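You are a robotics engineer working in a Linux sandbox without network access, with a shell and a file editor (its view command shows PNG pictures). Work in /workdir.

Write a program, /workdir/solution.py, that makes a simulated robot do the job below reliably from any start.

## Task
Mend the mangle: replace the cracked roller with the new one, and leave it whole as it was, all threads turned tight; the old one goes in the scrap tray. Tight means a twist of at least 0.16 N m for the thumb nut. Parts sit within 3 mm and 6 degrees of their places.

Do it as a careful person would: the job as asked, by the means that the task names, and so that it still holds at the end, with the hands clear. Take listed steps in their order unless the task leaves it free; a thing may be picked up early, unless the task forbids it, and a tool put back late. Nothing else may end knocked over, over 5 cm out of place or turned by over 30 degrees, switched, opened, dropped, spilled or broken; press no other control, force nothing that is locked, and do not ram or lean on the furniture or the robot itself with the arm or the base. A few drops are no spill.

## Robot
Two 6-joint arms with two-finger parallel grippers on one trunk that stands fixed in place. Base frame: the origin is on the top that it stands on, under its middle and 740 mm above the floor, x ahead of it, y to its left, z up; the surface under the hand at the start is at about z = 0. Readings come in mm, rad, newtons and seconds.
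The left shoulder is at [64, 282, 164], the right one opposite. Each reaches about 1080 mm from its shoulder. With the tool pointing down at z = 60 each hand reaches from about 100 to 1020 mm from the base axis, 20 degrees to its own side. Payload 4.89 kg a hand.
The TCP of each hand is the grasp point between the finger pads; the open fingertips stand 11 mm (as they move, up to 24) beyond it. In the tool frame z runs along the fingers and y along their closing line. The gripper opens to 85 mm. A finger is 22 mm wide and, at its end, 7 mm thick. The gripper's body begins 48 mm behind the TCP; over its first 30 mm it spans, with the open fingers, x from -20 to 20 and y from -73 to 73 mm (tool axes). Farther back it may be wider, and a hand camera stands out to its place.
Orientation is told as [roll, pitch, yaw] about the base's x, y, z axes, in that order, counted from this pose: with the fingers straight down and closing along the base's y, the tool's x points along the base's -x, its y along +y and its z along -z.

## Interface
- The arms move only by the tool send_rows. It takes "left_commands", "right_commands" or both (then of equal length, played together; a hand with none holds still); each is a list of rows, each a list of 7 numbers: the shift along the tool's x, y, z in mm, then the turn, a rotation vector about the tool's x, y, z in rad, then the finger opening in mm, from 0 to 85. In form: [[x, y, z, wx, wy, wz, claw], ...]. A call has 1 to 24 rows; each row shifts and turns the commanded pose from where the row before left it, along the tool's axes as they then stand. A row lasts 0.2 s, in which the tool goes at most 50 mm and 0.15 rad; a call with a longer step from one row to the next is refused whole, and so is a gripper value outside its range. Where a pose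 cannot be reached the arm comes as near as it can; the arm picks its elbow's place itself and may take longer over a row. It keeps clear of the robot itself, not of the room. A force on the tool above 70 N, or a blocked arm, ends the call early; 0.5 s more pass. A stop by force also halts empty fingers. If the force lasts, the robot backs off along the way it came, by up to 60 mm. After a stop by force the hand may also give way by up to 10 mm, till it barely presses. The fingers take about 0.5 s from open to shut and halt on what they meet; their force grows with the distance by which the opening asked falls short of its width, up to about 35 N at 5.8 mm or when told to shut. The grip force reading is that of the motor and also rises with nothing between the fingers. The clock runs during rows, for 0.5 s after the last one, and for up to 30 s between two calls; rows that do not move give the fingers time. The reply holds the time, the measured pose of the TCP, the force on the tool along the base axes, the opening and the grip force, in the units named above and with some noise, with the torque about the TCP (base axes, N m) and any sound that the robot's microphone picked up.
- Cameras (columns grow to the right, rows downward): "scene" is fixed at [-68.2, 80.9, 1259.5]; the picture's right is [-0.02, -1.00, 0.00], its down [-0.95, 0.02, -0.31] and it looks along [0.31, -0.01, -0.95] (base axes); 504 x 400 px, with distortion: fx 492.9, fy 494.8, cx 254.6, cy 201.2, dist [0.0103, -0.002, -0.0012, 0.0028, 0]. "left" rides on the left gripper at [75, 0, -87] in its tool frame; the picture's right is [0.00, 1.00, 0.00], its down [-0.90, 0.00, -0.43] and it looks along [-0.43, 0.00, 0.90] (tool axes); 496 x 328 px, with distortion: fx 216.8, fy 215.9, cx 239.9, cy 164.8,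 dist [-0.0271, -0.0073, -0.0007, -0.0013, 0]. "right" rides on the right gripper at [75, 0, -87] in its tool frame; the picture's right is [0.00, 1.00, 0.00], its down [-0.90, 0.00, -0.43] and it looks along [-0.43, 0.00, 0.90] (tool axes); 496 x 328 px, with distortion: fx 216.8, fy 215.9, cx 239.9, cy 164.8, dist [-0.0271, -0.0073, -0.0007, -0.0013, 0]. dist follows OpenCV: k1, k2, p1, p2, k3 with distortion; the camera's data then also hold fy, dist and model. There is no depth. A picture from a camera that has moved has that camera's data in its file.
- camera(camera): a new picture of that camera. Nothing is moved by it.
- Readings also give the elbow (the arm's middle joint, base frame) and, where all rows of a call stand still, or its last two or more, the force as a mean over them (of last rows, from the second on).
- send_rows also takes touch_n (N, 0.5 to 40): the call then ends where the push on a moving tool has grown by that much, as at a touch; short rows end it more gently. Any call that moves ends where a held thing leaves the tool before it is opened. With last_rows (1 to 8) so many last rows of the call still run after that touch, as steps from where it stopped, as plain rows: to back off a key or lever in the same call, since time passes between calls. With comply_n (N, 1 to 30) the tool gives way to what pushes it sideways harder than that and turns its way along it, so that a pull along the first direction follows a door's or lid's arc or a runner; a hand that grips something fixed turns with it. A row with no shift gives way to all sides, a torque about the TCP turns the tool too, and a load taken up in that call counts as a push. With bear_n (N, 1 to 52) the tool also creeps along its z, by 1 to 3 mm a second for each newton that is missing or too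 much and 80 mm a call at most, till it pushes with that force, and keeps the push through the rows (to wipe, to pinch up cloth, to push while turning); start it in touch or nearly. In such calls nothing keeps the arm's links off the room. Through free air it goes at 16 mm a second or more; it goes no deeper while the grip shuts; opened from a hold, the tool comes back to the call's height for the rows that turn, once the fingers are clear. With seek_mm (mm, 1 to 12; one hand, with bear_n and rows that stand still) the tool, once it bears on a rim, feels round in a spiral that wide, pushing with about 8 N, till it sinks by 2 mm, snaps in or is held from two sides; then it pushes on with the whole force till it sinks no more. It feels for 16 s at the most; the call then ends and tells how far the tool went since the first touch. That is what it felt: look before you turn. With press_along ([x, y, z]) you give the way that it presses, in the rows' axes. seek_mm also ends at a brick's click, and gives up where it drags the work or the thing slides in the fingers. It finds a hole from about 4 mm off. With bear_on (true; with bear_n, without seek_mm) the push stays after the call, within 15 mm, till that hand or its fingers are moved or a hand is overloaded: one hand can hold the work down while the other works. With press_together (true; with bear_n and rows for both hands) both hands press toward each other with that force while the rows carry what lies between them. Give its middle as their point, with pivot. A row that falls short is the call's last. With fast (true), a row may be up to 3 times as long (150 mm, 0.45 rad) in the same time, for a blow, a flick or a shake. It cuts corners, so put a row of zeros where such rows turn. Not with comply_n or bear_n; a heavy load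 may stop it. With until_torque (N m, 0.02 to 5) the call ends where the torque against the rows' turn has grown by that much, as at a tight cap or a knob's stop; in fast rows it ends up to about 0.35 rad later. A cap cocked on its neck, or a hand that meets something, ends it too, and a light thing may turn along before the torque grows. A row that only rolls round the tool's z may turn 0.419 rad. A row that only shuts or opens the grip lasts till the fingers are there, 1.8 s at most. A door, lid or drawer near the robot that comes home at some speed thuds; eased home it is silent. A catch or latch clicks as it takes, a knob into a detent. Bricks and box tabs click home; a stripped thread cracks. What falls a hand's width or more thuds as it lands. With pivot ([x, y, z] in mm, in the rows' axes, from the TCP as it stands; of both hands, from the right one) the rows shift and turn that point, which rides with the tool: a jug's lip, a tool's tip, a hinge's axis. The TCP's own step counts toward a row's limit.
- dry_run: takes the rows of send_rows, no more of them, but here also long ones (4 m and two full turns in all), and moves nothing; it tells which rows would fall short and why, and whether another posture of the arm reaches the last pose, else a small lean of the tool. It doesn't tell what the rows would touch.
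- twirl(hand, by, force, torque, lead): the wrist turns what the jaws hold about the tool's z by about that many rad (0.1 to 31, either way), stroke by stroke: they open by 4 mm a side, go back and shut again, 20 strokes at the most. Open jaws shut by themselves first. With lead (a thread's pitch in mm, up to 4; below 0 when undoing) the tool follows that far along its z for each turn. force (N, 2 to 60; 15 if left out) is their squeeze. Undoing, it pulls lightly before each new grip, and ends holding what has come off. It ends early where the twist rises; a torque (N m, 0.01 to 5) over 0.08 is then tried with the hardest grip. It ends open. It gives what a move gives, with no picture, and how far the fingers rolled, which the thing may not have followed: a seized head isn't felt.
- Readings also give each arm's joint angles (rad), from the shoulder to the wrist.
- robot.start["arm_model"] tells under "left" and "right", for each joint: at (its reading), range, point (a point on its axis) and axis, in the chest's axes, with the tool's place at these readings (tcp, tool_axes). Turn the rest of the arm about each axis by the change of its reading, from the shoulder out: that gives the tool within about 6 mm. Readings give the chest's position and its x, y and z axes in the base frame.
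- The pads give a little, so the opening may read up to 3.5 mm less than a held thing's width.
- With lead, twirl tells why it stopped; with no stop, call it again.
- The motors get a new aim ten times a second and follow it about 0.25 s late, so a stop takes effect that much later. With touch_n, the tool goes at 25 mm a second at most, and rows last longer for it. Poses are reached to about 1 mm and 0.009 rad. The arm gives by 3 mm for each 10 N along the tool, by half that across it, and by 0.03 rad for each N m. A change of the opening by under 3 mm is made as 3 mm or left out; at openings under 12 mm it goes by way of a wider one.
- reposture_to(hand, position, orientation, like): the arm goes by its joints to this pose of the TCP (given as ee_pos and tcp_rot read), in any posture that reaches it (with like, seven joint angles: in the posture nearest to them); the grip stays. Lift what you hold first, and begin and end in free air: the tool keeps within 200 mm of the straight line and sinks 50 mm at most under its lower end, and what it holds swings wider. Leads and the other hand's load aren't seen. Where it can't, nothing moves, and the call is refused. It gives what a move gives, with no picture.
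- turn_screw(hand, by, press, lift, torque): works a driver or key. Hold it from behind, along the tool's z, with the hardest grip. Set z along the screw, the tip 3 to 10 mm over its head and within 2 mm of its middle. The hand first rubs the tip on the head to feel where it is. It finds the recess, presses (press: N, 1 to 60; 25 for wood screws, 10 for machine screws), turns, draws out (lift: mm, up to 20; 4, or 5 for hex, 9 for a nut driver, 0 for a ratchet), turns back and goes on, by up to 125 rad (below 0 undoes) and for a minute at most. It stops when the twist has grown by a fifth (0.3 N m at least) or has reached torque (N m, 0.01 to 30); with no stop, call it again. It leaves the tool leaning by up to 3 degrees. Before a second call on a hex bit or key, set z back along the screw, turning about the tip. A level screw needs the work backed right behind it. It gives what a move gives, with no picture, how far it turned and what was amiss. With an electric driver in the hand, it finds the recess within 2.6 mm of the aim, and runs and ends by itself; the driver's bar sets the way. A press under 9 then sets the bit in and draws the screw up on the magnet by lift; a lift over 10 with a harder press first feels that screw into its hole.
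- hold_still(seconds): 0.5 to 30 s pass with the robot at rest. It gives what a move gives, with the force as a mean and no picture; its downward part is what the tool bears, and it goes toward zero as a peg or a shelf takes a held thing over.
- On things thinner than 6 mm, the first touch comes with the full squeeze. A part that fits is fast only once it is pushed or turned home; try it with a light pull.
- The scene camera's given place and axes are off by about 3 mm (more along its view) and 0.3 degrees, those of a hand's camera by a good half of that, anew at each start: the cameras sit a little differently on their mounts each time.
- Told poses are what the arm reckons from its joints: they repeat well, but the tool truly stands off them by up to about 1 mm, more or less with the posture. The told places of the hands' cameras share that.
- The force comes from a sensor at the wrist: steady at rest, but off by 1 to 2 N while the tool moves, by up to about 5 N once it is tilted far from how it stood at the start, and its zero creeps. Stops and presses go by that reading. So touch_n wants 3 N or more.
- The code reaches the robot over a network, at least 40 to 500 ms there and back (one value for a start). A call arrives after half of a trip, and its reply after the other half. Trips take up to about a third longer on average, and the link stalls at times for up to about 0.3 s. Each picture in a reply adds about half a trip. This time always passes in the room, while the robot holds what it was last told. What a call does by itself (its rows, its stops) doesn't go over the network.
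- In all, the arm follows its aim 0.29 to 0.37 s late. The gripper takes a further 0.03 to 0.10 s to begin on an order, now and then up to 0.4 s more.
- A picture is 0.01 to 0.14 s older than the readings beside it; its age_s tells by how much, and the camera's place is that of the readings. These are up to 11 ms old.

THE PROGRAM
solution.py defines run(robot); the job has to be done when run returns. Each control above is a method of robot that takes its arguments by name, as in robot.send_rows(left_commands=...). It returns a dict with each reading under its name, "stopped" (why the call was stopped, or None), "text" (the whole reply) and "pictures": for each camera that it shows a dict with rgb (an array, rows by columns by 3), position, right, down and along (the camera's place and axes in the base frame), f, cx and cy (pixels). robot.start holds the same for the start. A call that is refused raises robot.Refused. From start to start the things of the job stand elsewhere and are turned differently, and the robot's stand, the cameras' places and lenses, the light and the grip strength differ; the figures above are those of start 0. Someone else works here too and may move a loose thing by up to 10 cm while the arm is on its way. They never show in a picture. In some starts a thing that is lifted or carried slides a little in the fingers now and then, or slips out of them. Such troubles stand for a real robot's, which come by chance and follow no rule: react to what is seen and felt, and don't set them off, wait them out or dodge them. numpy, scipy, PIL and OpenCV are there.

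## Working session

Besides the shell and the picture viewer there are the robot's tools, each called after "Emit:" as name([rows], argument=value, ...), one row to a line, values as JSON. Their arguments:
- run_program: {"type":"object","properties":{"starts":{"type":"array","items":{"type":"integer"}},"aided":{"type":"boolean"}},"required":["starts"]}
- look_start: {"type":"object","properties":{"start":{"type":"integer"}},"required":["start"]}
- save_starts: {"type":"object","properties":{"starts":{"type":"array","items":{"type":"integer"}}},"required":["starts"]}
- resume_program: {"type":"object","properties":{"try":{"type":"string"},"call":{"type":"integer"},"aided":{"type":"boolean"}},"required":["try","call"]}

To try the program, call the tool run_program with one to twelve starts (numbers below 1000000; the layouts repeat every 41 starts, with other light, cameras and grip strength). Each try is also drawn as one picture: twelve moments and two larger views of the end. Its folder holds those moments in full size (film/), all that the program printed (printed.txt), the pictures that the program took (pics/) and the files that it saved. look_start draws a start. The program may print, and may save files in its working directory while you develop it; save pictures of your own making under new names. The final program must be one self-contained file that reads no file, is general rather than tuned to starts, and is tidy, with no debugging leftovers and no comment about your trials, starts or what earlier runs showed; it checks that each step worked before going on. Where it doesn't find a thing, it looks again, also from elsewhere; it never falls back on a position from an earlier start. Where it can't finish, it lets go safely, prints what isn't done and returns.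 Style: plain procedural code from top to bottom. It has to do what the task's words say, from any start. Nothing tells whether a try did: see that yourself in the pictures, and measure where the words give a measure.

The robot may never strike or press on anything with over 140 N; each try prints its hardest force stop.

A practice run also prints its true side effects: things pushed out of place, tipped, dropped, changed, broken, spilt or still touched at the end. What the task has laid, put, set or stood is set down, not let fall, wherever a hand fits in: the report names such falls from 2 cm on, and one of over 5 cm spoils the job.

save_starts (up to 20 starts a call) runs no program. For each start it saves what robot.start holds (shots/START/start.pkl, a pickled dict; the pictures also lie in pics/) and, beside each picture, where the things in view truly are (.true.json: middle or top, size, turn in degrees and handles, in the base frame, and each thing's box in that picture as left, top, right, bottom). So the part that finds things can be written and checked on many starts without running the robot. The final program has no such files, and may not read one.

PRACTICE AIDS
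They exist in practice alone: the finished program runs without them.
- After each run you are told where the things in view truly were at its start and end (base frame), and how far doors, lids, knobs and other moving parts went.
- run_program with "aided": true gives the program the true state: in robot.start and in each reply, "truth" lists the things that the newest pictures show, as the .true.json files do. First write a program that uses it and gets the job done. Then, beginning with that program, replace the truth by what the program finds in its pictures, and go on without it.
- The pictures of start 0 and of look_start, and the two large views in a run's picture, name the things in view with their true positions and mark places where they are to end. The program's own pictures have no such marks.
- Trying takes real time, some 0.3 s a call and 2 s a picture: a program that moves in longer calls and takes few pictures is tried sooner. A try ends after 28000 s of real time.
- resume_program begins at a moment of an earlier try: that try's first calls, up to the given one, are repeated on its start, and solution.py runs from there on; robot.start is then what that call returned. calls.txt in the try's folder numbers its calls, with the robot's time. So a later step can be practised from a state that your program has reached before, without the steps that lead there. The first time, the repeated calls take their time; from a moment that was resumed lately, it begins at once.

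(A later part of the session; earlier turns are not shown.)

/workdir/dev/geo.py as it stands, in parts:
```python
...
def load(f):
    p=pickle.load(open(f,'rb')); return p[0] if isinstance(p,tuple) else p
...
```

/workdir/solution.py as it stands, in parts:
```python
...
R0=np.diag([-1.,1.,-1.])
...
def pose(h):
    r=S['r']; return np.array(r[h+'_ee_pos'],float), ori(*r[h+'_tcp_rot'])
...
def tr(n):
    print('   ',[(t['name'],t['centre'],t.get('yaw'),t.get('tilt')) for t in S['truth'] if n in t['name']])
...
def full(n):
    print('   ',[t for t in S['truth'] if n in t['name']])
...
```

View /workdir/dev/v.png

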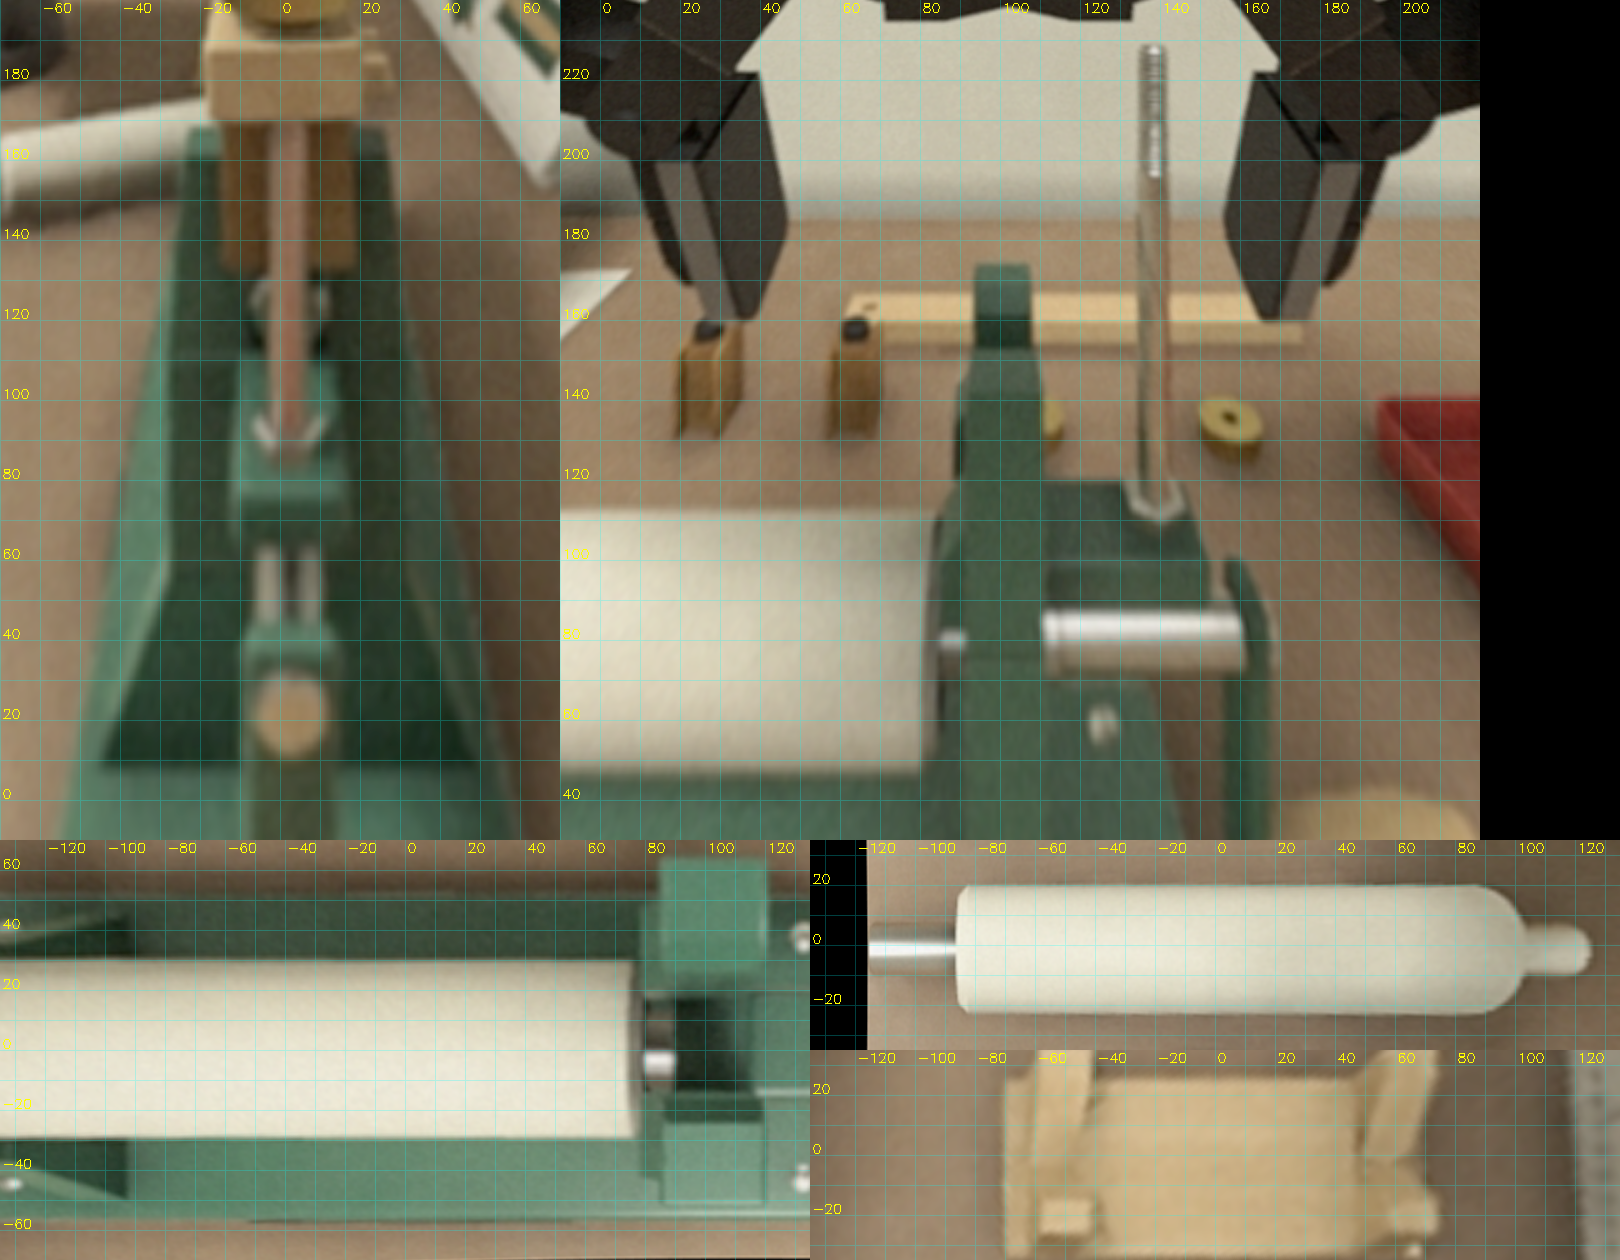

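```bash
cd /workdir; cat > dev/core.py <<'E'
import numpy as np
import cv2
from scipy.spatial.transform import Rotation

PI = np.pi
X, Y, Z = np.eye(3)

# The mangle's frame: u across it, v along its rollers, z up from the table.
ROD_V, ROD_TOP = 137.0, 229.0
BLOCK_V = 100.0
ROLLER_Z, BLOCK_Z, YOKE_Z, NUT_Z = 130.0, 139.0, 193.0, 209.0
THREAD_PITCH = 1.25
TRAVEL_Z = 300.0

world = {}


class Stuck(Exception):
    """A step of the job could not be finished."""


# ---------------------------------------------------------------- geometry

def spin(vector):
    return Rotation.from_rotvec(vector).as_matrix()


def wrap(angle):
    return (angle + PI) % (2 * PI) - PI


def heading(yaw):
    return np.array([np.cos(yaw), np.sin(yaw), 0.0])


def tool_axes(yaw, pitch=0.0, roll=0.0):
    """Tool axes for fingers down and the camera looking along yaw."""
    return Rotation.from_euler('xyz', [roll, pitch, yaw]).as_matrix() @ np.diag([-1.0, 1.0, -1.0])


def on_mangle(u, v, z):
    return world['origin'] + spin(Z * world['yaw']) @ np.array([u, v, z], float)


def tip_reach(opening):
    """How far the fingertips stand beyond the TCP."""
    return np.sqrt(57.15 ** 2 - (opening / 2 - 4.9) ** 2) - 32.8


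# ---------------------------------------------------------------- arm model and clearances

def arm_posture(hand, p, R):
    """Swing, wrist roll and link spheres (x, y, z, radius) for a pose, or None if out of reach."""
    side = 1.0 if hand == 'right' else -1.0
    shoulder = world['shoulder'][hand]
    wrist = p - 242 * R[:, 2]
    dx, dy = (wrist - shoulder)[:2]
    if np.hypot(dx, dy) < 170:
        return None
    swing = np.arctan2(dy, dx) - side * np.arcsin(127 / np.hypot(dx, dy))
    out, inward = heading(swing), side * heading(swing + PI / 2)
    last = side * np.cross(R[:, 2], inward)
    last /= np.linalg.norm(last)
    fore = wrist - 100 * last - 127 * inward
    far, high = (fore - shoulder) @ out, fore[2] - shoulder[2]
    span = np.hypot(far, high)
    if not 170 < span < 808:
        return None
    lift = np.arctan2(high, far) + np.arccos((425 ** 2 + span ** 2 - 392 ** 2) / (850 * span))
    elbow = shoulder + 425 * (np.cos(lift) * out + np.sin(lift) * Z)
    roll = np.arctan2(np.cross(R[:, 0], last) @ -R[:, 2], -R[:, 0] @ last)
    links = [(shoulder, shoulder + 150 * inward, 66), (shoulder + 138 * inward, elbow + 138 * inward, 50),
             (elbow, elbow + 150 * inward, 64), (elbow, fore, 48), (fore - 15 * inward, fore + 127 * inward, 46),
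             (wrist - 100 * last, wrist, 46), (wrist - 15 * R[:, 2], p - 115 * R[:, 2], 43)]
    spheres = [np.c_[np.linspace(a, b, 10), np.full(10, r)] for a, b, r in links]
    return swing, roll, np.vstack(spheres)


def hand_spheres(p, R, opening):
    half, tip = opening / 2, tip_reach(opening)
    finger = [(half + 3.5, tip - 4, 4, 7), (half + 5, tip - 13, 6, 5), (half + 7, tip - 25, 8, 3),
              (half + 13, tip - 42, 13, 6), (half / 2 + 34, tip - 60, 16, 4), (48, -75, 20, 0)]
    local = [(sx * x, sy * y, z, r) for y, z, r, x in finger for sx in (-1, 1) for sy in (-1, 1)]
    local = np.array(local + [(0, 0, -84, 38), (45, 0, -118, 22), (82, 0, -102, 28)], float)
    return np.c_[p + local[:, :3] @ R.T, local[:, 3]]


def box(centre, R, size):
    return np.asarray(centre, float), R, np.asarray(size, float) / 2


def mangle_boxes():
    R = spin(Z * world['yaw'])
    pieces = [(0, 0, 5, 110, 282, 10), (0, 0, 110, 44, 186, 86), (0, -175, 88, 20, 30, 24), (0, -195, 48, 36, 70, 36)]
    for side in (-1, 1):
        pieces += [(0, side * 100, 28, 90, 18, 56), (0, side * 100, 110, 60, 18, 110),
                   (0, side * 128, 105, 24, 44, 26), (0, side * ROD_V, 170, 8, 8, 120)]
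    return [box(on_mangle(*piece[:3]), R, piece[3:]) for piece in pieces]


def gap(spheres, boxes):
    """Least distance between any of the spheres and any of the boxes."""
    least = np.inf
    for centre, R, half in boxes:
        over = np.abs((spheres[:, :3] - centre) @ R) - half
        distance = np.linalg.norm(np.maximum(over, 0), axis=1) + np.minimum(over.max(axis=1), 0)
        least = min(least, (distance - spheres[:, 3]).min())
    return least


# ---------------------------------------------------------------- moving

def reading(hand, name):
    return world['reply'][hand + '_' + name]


def measured(hand):
    roll, pitch, yaw = reading(hand, 'tcp_rot')
    return np.array(reading(hand, 'ee_pos'), float), tool_axes(yaw, pitch, roll)


def force(hand):
    return np.array(world['reply'].get(hand + '_mean force', reading(hand, 'wrist_force')), float)


def wrist_roll(hand):
    """The last joint, counted as a turn about the tool's z."""
    return reading(hand, 'joint angles')[6] * (1 if hand == 'right' else -1)


def rest(hand, count=2, jaw=None):
    return [[0, 0, 0, 0, 0, 0, world['jaw'][hand] if jaw is None else jaw]] * count


def send(hand, rows, **options):
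    """Play rows and keep track of the commanded pose. Returns why they were stopped, or None."""
    for first in range(0, len(rows), 24):
        part = [[float(value) for value in row] for row in rows[first:first + 24]]
        reply = world['reply'] = world['robot'].send_rows(**{hand + '_commands': part}, **options)
        world['jaw'][hand] = part[-1][6]
        if reply['stopped']:
            world['aim'][hand] = measured(hand)
            log(hand, 'STOP ' + reply['stopped'][:100])
            return reply['stopped']
        p, R = world['aim'][hand]
        for row in part:
            p, R = p + R @ row[:3], R @ spin(row[3:6])
        world['aim'][hand] = p, R
    return None


def path(hand, start, goal, step):
    """Poses along a straight line, turning the way that the last joint's range allows."""
    (p0, R0), (p1, R1) = start, goal
    first, last = arm_posture(hand, p0, R0), arm_posture(hand, p1, R1)
    turn = wrap(np.arctan2(R1[0, 1], -R1[1, 1]) * -1 - np.arctan2(R0[0, 1], -R0[1, 1]) * -1)
    turn = wrap(np.arctan2(R1[1, 1], R1[0, 1]) - np.arctan2(R0[1, 1], R0[0, 1]))
    if first and last:
        allowed = (last[0] - first[0]) - (last[1] - first[1])
        turn += 2 * PI * np.round((allowed - turn) / (2 * PI))
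    lean = Rotation.from_matrix((spin(Z * turn) @ R0).T @ R1).as_rotvec()
    count = int(max(np.linalg.norm(p1 - p0) / step, (abs(turn) + np.linalg.norm(lean)) / 0.148)) + 1
    return [(p0 + t * (p1 - p0), spin(Z * turn * t) @ R0 @ spin(lean * t)) for t in np.linspace(0, 1, count + 1)]


def move(hand, p, R=None, jaw=None, step=45.0, pause=0, **options):
    start = world['aim'][hand]
    jaw = world['jaw'][hand] if jaw is None else jaw
    poses = path(hand, start, (np.asarray(p, float), start[1] if R is None else R), step)
    rows = [[*(Ra.T @ (pb - pa)), *Rotation.from_matrix(Ra.T @ Rb).as_rotvec(), jaw]
            for (pa, Ra), (pb, Rb) in zip(poses, poses[1:])]
    return send(hand, rows + rest(hand, pause, jaw), **options)


def move_exactly(hand, p, R=None, jaw=None, step=45.0):
    """In free air: go to the pose, and take out what the measured pose is still off."""
    R = world['aim'][hand][1] if R is None else R
    for _ in range(3):
        stopped = move(hand, p, R, jaw, step, pause=2)
        if stopped:
            return stopped
        at, axes = world['aim'][hand] = measured(hand)
        if np.linalg.norm(at - p) < 0.45 and Rotation.from_matrix(axes.T @ R).magnitude() < 0.005:
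            break
    return None


def roll_rows(angle, jaw, advance=0.0, rate=0.415):
    count = int(abs(angle) / rate) + 1
    return [[0, 0, advance / count, 0, 0, angle / count, jaw]] * count


def set_jaw(hand, jaw):
    return send(hand, rest(hand, 2, jaw))
E
cat > dev/dbg.py <<'E'


import pickle
DBG = {'n': 0, 'last': {}}


def log(hand, tag=''):
    r = world['reply']; h = hand
    print(f"{r['t']:.0f} {h[0]} {tag}", r[h+'_ee_pos'], r[h+'_tcp_rot'], 'F', force(h).round(1).tolist(), 'T', r[h+'_ft_torque'], 'op', r[h+'_opening'], r[h+'_grip_force'],
          *[l for l in r['text'].split('\n') if 'sound' in l or 'thud' in l or 'heard' in l])


def keep(reply, camera, tag):
    DBG['n'] += 1
    pic = dict(reply['pictures'][camera])
    pickle.dump((pic, reply.get('truth'), {k: v for k, v in reply.items() if k not in ('pictures', 'truth', 'text')}), open(f"p{DBG['n']:03d}_{tag}_{camera}.pkl", 'wb'))
E
cat > dev/skel.py <<'E'


def snap(hand, tag):
    r = world['reply'] = world['robot'].camera(camera=hand)
    keep(r, hand, tag)
    for t in r['truth']:
        if 'centre' not in t or 'moves' in t: continue
        c = np.array(t['centre'])
        old = DBG['last'].setdefault(t['name'], [])
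        if not any(np.linalg.norm(c - o) < 3 for o in old):
            if c[2] < 60 or t['name'] == 'mangle leaflet': print('     seen', tag, t['name'], t['centre'], t['yaw'], t['tilt'], t['foot_top_z'])
            old.append(c)
    world['truth'] = r['truth']
    for t in r['truth']:
        if t['name'] in ('mangle leaflet', 'scrap tray', 'roller cradle', 'new roller', 'scrap'): world[t['name']] = t
    return r['truth']


def nearest(name, p):
    c = [t for t in world['truth'] if t['name'] == name]
    return min(c, key=lambda t: np.linalg.norm(np.array(t['centre']) - p)) if c else None


def inhand(hand, name, tag):
    snap(hand, tag); p, R = measured(hand); t = nearest(name, p)
    if t is None: print('   inhand none'); return None
    d = R.T @ (np.array(t['centre']) - p)
    print(f"   inhand {tag}", d.round(1), 'yaw', t['yaw'], 'tilt', t['tilt'], 'ft', t['foot_top_z'], 'op', reading(hand, 'opening'))
    return d


def rise(hand, z=TRAVEL_Z):
    p = world['aim'][hand][0]
    if p[2] < z - 1: return move(hand, [p[0], p[1], z])


def travel(hand, p, R, jaw=None, z=TRAVEL_Z):
    if rise(hand, min(z, 280)): raise Stuck('rise')
    if move(hand, [p[0], p[1], max(z, p[2])], R, jaw): raise Stuck('travel')
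    if move_exactly(hand, np.array(p, float), R): raise Stuck('down')


def idle(hand):
    s = 1 if hand == 'left' else -1
    rise(hand); p = world['aim'][hand][0]
    move(hand, [380, s * 293, 520], tool_axes(0), 85); move(hand, [380, s * 293, 640])


def put(hand, name, p, R, tag, jaw, z=TRAVEL_Z):
    travel(hand, p + 15 * Z, R, z=z); inhand(hand, name, tag + '_carried')
    move(hand, p - 12 * Z, step=4, touch_n=5); set_jaw(hand, jaw); move(hand, p + 50 * Z); snap(hand, tag + '_put')


def fetch(hand, name, p, yaw, grip_z, jaw, tag, turnmod=PI):
    for k in range(4):
        travel(hand, [p[0], p[1], 200], tool_axes(yaw), jaw, z=TRAVEL_Z if k == 0 else 200); snap(hand, tag + '_far'); t = nearest(name, p)
        if t is None: raise Stuck('lost')
        p = np.array(t['centre'], float)
        if name != 'thumb nut':
            y = np.radians(t['yaw']); yaw = yaw + (y - yaw + PI / 2) % PI - PI / 2
        g = np.array([p[0], p[1], p[2] + grip_z])
        move_exactly(hand, g + 45 * Z, tool_axes(yaw)); snap(hand, tag + '_near'); t = nearest(name, p)
        if t is None or np.linalg.norm(np.array(t['centre']) - p) > 2: continue
        if move(hand, g, step=5, touch_n=6): move(hand, g + 45 * Z); continue
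        set_jaw(hand, 0); log(hand, 'grip ' + tag)
        if reading(hand, 'opening') > 20:
            inhand(hand, name, tag + '_grip'); return yaw
        set_jaw(hand, jaw); move(hand, g + 45 * Z)
    raise Stuck('fetch')


def fit(hand, name, c, R, grip_z, up, tag, jaw, z=TRAVEL_Z):
    g = c + grip_z * Z
    travel(hand, g + up * Z, R, z=z); d = inhand(hand, name, tag + '_over')
    if d is None or np.linalg.norm(d) > 60: raise Stuck('lost ' + tag)
    if abs(d[0]) > 1: g = g - R[:, 0] * d[0]; move_exactly(hand, g + up * Z)
    for k in range(8):
        move(hand, g - 8 * Z, step=5, touch_n=8)
        p, f = measured(hand)[0], force(hand)
        if p[2] - d[2] < c[2] + 2: break
        send(hand, [[0, 0, 1.5, 0, 0, 0, 0]] + rest(hand)); log(hand, 'bear'); f = force(hand); p = measured(hand)[0]
        g[:2] = p[:2] + 0.5 * f[:2] / max(np.linalg.norm(f[:2]), 1)
        move(hand, [g[0], g[1], p[2] + 1])
    inhand(hand, name, tag + '_in')
    if jaw: set_jaw(hand, jaw); rise(hand, 275); snap(hand, tag + '_done')


def undo(hand, side):
    c = on_mangle(0, side * ROD_V, 235.5)
    travel(hand, c + 25 * Z, tool_axes(0), 46, z=275); snap(hand, 'nutover')
    move_exactly(hand, c); send(hand, roll_rows(2.9 - wrist_roll(hand), 46))
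    for k in range(10):
        a = -2.9 - wrist_roll(hand)
        send(hand, rest(hand, 1, 0) + roll_rows(a, 0, a / 2 / PI * THREAD_PITCH) + [[0, 0, -2, 0, 0, 0, 0]] + rest(hand, 2, 0))
        if k > 4: log(hand, f'pull {k}')
        if force(hand)[2] > -2.5: break
        send(hand, [[0, 0, 2, 0, 0, 0, 0]] + rest(hand, 1, 38) + roll_rows(5.8, 38))
    inhand(hand, 'thumb nut', 'nutoff')
    move(hand, measured(hand)[0] + 22 * Z, step=10)


def run(robot):
    world.update(robot=robot, reply=robot.start, jaw={'left': 85, 'right': 85})
    world['aim'] = {h: measured(h) for h in ('left', 'right')}
    world['shoulder'] = {h: np.array(robot.start['chest position']) + robot.start['arm_model'][h]['point'][0] for h in ('left', 'right')}
    try:
        job()
    except Stuck as e:
        print('STUCK', e)
        for h in ('left', 'right', 'scene'): snap(h, 'stuck')
        print(world['truth'])


def job():
    for h, s in (('left', 1), ('right', -1)):
        move(h, [300, s * 220, 480], tool_axes(0), pause=1); snap(h, 'survey')
        y = nearest('yoke bar', Z)
        if y:
            n = [t['centre'] for t in world['truth'] if 'moves' in t and 0]
            world['origin'] = np.array([round((y['centre'][0] + 2) / 50) * 50 - 1.7, round(y['centre'][1] / 50) * 50, 0.]); world['yaw'] = 0.
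    print('origin', world['origin'])
    idle('left'); h = 'right'
    move(h, on_mangle(20, -100, 450), pause=1); snap(h, 'survey2')
    for yaw in (-PI / 2, 0, PI / 2, PI - 0.01):
        R = tool_axes(yaw); p = on_mangle(0, -ROD_V, 270)
        a = arm_posture(h, p, R)
        if abs(a[1]) > 3: continue
        move(h, p, R, pause=2); snap(h, 'calib'); print('model', round(a[0], 3), round(a[1], 3), reading(h, 'joint angles'), wrist_roll(h))
    nr = np.array(world['new roller']['centre']) - world['origin']
    shift = -90 if nr[0] > 60 and nr[1] < 100 else 0
    spots = {'nut-1': (130, -210), 'nut1': (130, -140 + shift * 0.2), 'block-1': (240, -330), 'block1': (140, -75 + shift * 0.1), 'yoke': (240, -140 + shift * 1.6)}
    if shift: spots['block-1'] = (140, -280 + 20); spots['nut-1'] = (-130, -200); spots['nut1'] = (130, -170); spots['yoke'] = (260, -300)
    Yw = PI / 2
    for side in (-1, 1):
        undo(h, side); put(h, 'thumb nut', on_mangle(*spots[f'nut{side}'], 27), tool_axes(Yw), f'nut{side}', 50, z=275)
    travel(h, on_mangle(0, 0, 270), tool_axes(Yw), 50); snap(h, 'yokeover'); move_exactly(h, on_mangle(0, 0, 218.5)); set_jaw(h, 0); inhand(h, 'yoke bar', 'yoke_grip')
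    move(h, on_mangle(0, 0, 265), step=10); put(h, 'yoke bar', on_mangle(*spots['yoke'], 25.5), tool_axes(Yw), 'yoke', 50)
    for side in (-1, 1):
        R = tool_axes(-side * Yw * -1)
        travel(h, on_mangle(0, side * BLOCK_V, 240), R, 46); snap(h, 'blockover'); move_exactly(h, on_mangle(0, side * BLOCK_V, 190)); set_jaw(h, 0); inhand(h, 'bearing block', 'block_grip')
        move(h, on_mangle(0, side * BLOCK_V, 225), step=10); put(h, 'bearing block', on_mangle(*spots[f'block{side}'], 51), tool_axes(Yw), f'block{side}', 50)
    travel(h, on_mangle(0, 0, 200), tool_axes(Yw), 62); snap(h, 'oldover'); move_exactly(h, on_mangle(0, 0, 140)); set_jaw(h, 0); inhand(h, 'cracked roller', 'old_grip')
    move(h, on_mangle(0, 0, 190), step=10); tr = world['scrap']['top']
    put(h, 'cracked roller', np.array([tr[0], tr[1], 35.]), tool_axes(0), 'old', 60)
    # new roller
    t = world['new roller']; p = np.array(t['centre'], float); best = None
    for hand in ('right', 'left'):
        for flip in (0, PI):
            yaw = np.radians(t['yaw']) + flip; R = tool_axes(yaw); g = p + 10 * Z
            a = arm_posture(hand, g, R); b = arm_posture(hand, g + 250 * Z, R)
            if not a or not b or abs(a[1]) > 2.8: continue
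            s = min(gap(a[2], mangle_boxes()), gap(hand_spheres(g, R, 60), mangle_boxes()), gap(b[2], mangle_boxes()))
            print('cand', hand, flip, round(s), round(a[1], 2))
            s = min(s, 30) - abs(a[1]) + (3 if hand == 'left' else 0)
            if best is None or s > best[0]: best = (s, hand, yaw)
    if best is None or best[0] < 0: raise Stuck('no grasp')
    hand = best[1]
    if hand == 'left': idle('right')
    yaw = fetch(hand, 'new roller', p, best[2], 10, 62, 'new')
    fit(hand, 'new roller', on_mangle(0, 0, ROLLER_Z), tool_axes(-Yw if hand == 'left' else Yw), 10, 55, 'new', 60)
    if hand == 'left': idle('left')
    for side in (-1, 1):
        fetch(h, 'bearing block', on_mangle(*spots[f'block{side}'], 27), Yw, 24, 50, f'block{side}')
        fit(h, 'bearing block', on_mangle(0, side * BLOCK_V, 166), tool_axes(side * Yw), 24, 35, f'block{side}', 46)
    fetch(h, 'yoke bar', on_mangle(*spots['yoke'], 8), Yw, 17.5, 50, 'yoke')
    fit(h, 'yoke bar', on_mangle(0, 0, 201), tool_axes(Yw), 17.5, 46, 'yoke', 46)
    for side in (-1, 1):
        fetch(h, 'thumb nut', on_mangle(*spots[f'nut{side}'], 8), Yw, 19, 50, f'nut{side}')
        fit(h, 'thumb nut', on_mangle(0, side * ROD_V, 225), tool_axes(0), 19, 22, f'nut{side}', 46, z=275)
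    idle(h)
E
cat dev/core.py dev/dbg.py dev/skel.py > solution.py; python3 - <<'E'
import sys,pickle; sys.path.insert(0,'.')
import solution as s, numpy as np
for k in (0,1,5):
  st=pickle.load(open(f'shots/{k}/start.pkl','rb')); s.world['reply']=st
  s.world['shoulder'] = {h: np.array(st['chest position']) + st['arm_model'][h]['point'][0] for h in ('left', 'right')}
  for h in('left','right'):
    p,R=s.measured(h); a=s.arm_posture(h,p,R); print(h,a[0],a[1],s.wrist_roll(h),st[h+'_joint angles'][0],a[2][20],st[h+'_elbow'], s.arm_posture(h,p,R@s.spin(s.Z*0.3))[1]-a[1])
E
```

```text
left 0.016152346585957933 -0.01515237688606318 0.031 -0.033 [ -4.74308302 418.95254095 584.02294868  64.        ] [-7.1, 410.9, 584.0] -0.3
right 0.5021761616336835 -0.5021761616336837 0.487 0.485 [  28.43355657 -437.38904116  587.4617546    64.        ] [22.9, -431.1, 587.0] -0.29999999999999993
left -0.773441107619502 0.7734411076195021 -0.761 0.761 [125.30711774 356.72681016 579.30585843  64.        ] [120.1, 353.9, 580.1] -0.30000000000000016
right -0.5528786390496637 0.5548786390496637 -0.572 -0.572 [ -16.05446745 -372.72201694  579.49613903   64.        ] [-13.1, -364.1, 578.8] -0.3000000000000002
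left 0.5764579839597005 -0.5764579839597003 0.6 -0.6 [-66.04263683 338.09243438 561.37678467  64.        ] [-62.0, 328.1, 561.2] -0.29999999999999993
right 0.6612099899776392 -0.6612099899776394 0.649 0.651 [ 169.25070304 -334.97578121  565.76938312   64.        ] [165.1, -332.0, 566.0] -0.29999999999999993
```

```bash
cd /workdir && ls && ls dev runs && cat dev/core.py
```

```text
dev
pics
runs
shots
solution.py
start0
dev:
core.py
dbg.py
g1.py
g2.py
geo.py
lib0.py
lib1.py
m0.png
m1.png
m2.png
m3.png
mont.py
skel.py
summ.py
up.py
v.png
v2.png

runs:
002_start1
005_start0
006_start0
007_start0
008_start0
009_start0
010_start0
011_start0
012_start0
import numpy as np
import cv2
from scipy.spatial.transform import Rotation

PI = np.pi
X, Y, Z = np.eye(3)

# The mangle's frame: u across it, v along its rollers, z up from the table.
ROD_V, ROD_TOP = 137.0, 229.0
BLOCK_V = 100.0
ROLLER_Z, BLOCK_Z, YOKE_Z, NUT_Z = 130.0, 139.0, 193.0, 209.0
THREAD_PITCH = 1.25
TRAVEL_Z = 300.0

world = {}


class Stuck(Exception):
    """A step of the job could not be finished."""


# ---------------------------------------------------------------- geometry

def spin(vector):
    return Rotation.from_rotvec(vector).as_matrix()


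def wrap(angle):
    return (angle + PI) % (2 * PI) - PI


def heading(yaw):
    return np.array([np.cos(yaw), np.sin(yaw), 0.0])


def tool_axes(yaw, pitch=0.0, roll=0.0):
    """Tool axes for fingers down and the camera looking along yaw."""
    return Rotation.from_euler('xyz', [roll, pitch, yaw]).as_matrix() @ np.diag([-1.0, 1.0, -1.0])


def on_mangle(u, v, z):
    return world['origin'] + spin(Z * world['yaw']) @ np.array([u, v, z], float)


def tip_reach(opening):
    """How far the fingertips stand beyond the TCP."""
    return np.sqrt(57.15 ** 2 - (opening / 2 - 4.9) ** 2) - 32.8


# ---------------------------------------------------------------- arm model and clearances

def arm_posture(hand, p, R):
    """Swing, wrist roll and link spheres (x, y, z, radius) for a pose, or None if out of reach."""
    side = 1.0 if hand == 'right' else -1.0
    shoulder = world['shoulder'][hand]
    wrist = p - 242 * R[:, 2]
    dx, dy = (wrist - shoulder)[:2]
    if np.hypot(dx, dy) < 170:
        return None
    swing = np.arctan2(dy, dx) - side * np.arcsin(127 / np.hypot(dx, dy))
    out, inward = heading(swing), side * heading(swing + PI / 2)
    last = side * np.cross(R[:, 2], inward)
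    last /= np.linalg.norm(last)
    fore = wrist - 100 * last - 127 * inward
    far, high = (fore - shoulder) @ out, fore[2] - shoulder[2]
    span = np.hypot(far, high)
    if not 170 < span < 808:
        return None
    lift = np.arctan2(high, far) + np.arccos((425 ** 2 + span ** 2 - 392 ** 2) / (850 * span))
    elbow = shoulder + 425 * (np.cos(lift) * out + np.sin(lift) * Z)
    roll = np.arctan2(np.cross(R[:, 0], last) @ -R[:, 2], -R[:, 0] @ last)
    links = [(shoulder, shoulder + 150 * inward, 66), (shoulder + 138 * inward, elbow + 138 * inward, 50),
             (elbow, elbow + 150 * inward, 64), (elbow, fore, 48), (fore - 15 * inward, fore + 127 * inward, 46),
             (wrist - 100 * last, wrist, 46), (wrist - 15 * R[:, 2], p - 115 * R[:, 2], 43)]
    spheres = [np.c_[np.linspace(a, b, 10), np.full(10, r)] for a, b, r in links]
    return swing, roll, np.vstack(spheres)


def hand_spheres(p, R, opening):
    half, tip = opening / 2, tip_reach(opening)
    finger = [(half + 3.5, tip - 4, 4, 7), (half + 5, tip - 13, 6, 5), (half + 7, tip - 25, 8, 3),
              (half + 13, tip - 42, 13, 6), (half / 2 + 34, tip - 60, 16, 4), (48, -75, 20, 0)]
    local = [(sx * x, sy * y, z, r) for y, z, r, x in finger for sx in (-1, 1) for sy in (-1, 1)]
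    local = np.array(local + [(0, 0, -84, 38), (45, 0, -118, 22), (82, 0, -102, 28)], float)
    return np.c_[p + local[:, :3] @ R.T, local[:, 3]]


def box(centre, R, size):
    return np.asarray(centre, float), R, np.asarray(size, float) / 2


def mangle_boxes():
    R = spin(Z * world['yaw'])
    pieces = [(0, 0, 5, 110, 282, 10), (0, 0, 110, 44, 186, 86), (0, -175, 88, 20, 30, 24), (0, -195, 48, 36, 70, 36)]
    for side in (-1, 1):
        pieces += [(0, side * 100, 28, 90, 18, 56), (0, side * 100, 110, 60, 18, 110),
                   (0, side * 128, 105, 24, 44, 26), (0, side * ROD_V, 170, 8, 8, 120)]
    return [box(on_mangle(*piece[:3]), R, piece[3:]) for piece in pieces]


def gap(spheres, boxes):
    """Least distance between any of the spheres and any of the boxes."""
    least = np.inf
    for centre, R, half in boxes:
        over = np.abs((spheres[:, :3] - centre) @ R) - half
        distance = np.linalg.norm(np.maximum(over, 0), axis=1) + np.minimum(over.max(axis=1), 0)
        least = min(least, (distance - spheres[:, 3]).min())
    return least


# ---------------------------------------------------------------- moving

def reading(hand, name):
    return world['reply'][hand + '_' + name]


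def measured(hand):
    roll, pitch, yaw = reading(hand, 'tcp_rot')
    return np.array(reading(hand, 'ee_pos'), float), tool_axes(yaw, pitch, roll)


def force(hand):
    return np.array(world['reply'].get(hand + '_mean force', reading(hand, 'wrist_force')), float)


def wrist_roll(hand):
    """The last joint, counted as a turn about the tool's z."""
    return reading(hand, 'joint angles')[6] * (1 if hand == 'right' else -1)


def rest(hand, count=2, jaw=None):
    return [[0, 0, 0, 0, 0, 0, world['jaw'][hand] if jaw is None else jaw]] * count


def send(hand, rows, **options):
    """Play rows and keep track of the commanded pose. Returns why they were stopped, or None."""
    for first in range(0, len(rows), 24):
        part = [[float(value) for value in row] for row in rows[first:first + 24]]
        reply = world['reply'] = world['robot'].send_rows(**{hand + '_commands': part}, **options)
        world['jaw'][hand] = part[-1][6]
        if reply['stopped']:
            world['aim'][hand] = measured(hand)
            log(hand, 'STOP ' + reply['stopped'][:100])
            return reply['stopped']
        p, R = world['aim'][hand]
        for row in part:
            p, R = p + R @ row[:3], R @ spin(row[3:6])
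        world['aim'][hand] = p, R
    return None


def path(hand, start, goal, step):
    """Poses along a straight line, turning the way that the last joint's range allows."""
    (p0, R0), (p1, R1) = start, goal
    first, last = arm_posture(hand, p0, R0), arm_posture(hand, p1, R1)
    turn = wrap(np.arctan2(R1[0, 1], -R1[1, 1]) * -1 - np.arctan2(R0[0, 1], -R0[1, 1]) * -1)
    turn = wrap(np.arctan2(R1[1, 1], R1[0, 1]) - np.arctan2(R0[1, 1], R0[0, 1]))
    if first and last:
        allowed = (last[0] - first[0]) - (last[1] - first[1])
        turn += 2 * PI * np.round((allowed - turn) / (2 * PI))
    lean = Rotation.from_matrix((spin(Z * turn) @ R0).T @ R1).as_rotvec()
    count = int(max(np.linalg.norm(p1 - p0) / step, (abs(turn) + np.linalg.norm(lean)) / 0.148)) + 1
    return [(p0 + t * (p1 - p0), spin(Z * turn * t) @ R0 @ spin(lean * t)) for t in np.linspace(0, 1, count + 1)]


def move(hand, p, R=None, jaw=None, step=45.0, pause=0, **options):
    start = world['aim'][hand]
    jaw = world['jaw'][hand] if jaw is None else jaw
    poses = path(hand, start, (np.asarray(p, float), start[1] if R is None else R), step)
    rows = [[*(Ra.T @ (pb - pa)), *Rotation.from_matrix(Ra.T @ Rb).as_rotvec(), jaw]
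            for (pa, Ra), (pb, Rb) in zip(poses, poses[1:])]
    return send(hand, rows + rest(hand, pause, jaw), **options)


def move_exactly(hand, p, R=None, jaw=None, step=45.0):
    """In free air: go to the pose, and take out what the measured pose is still off."""
    R = world['aim'][hand][1] if R is None else R
    for _ in range(3):
        stopped = move(hand, p, R, jaw, step, pause=2)
        if stopped:
            return stopped
        at, axes = world['aim'][hand] = measured(hand)
        if np.linalg.norm(at - p) < 0.45 and Rotation.from_matrix(axes.T @ R).magnitude() < 0.005:
            break
    return None


def roll_rows(angle, jaw, advance=0.0, rate=0.415):
    count = int(abs(angle) / rate) + 1
    return [[0, 0, advance / count, 0, 0, angle / count, jaw]] * count


def set_jaw(hand, jaw):
    return send(hand, rest(hand, 2, jaw))
```

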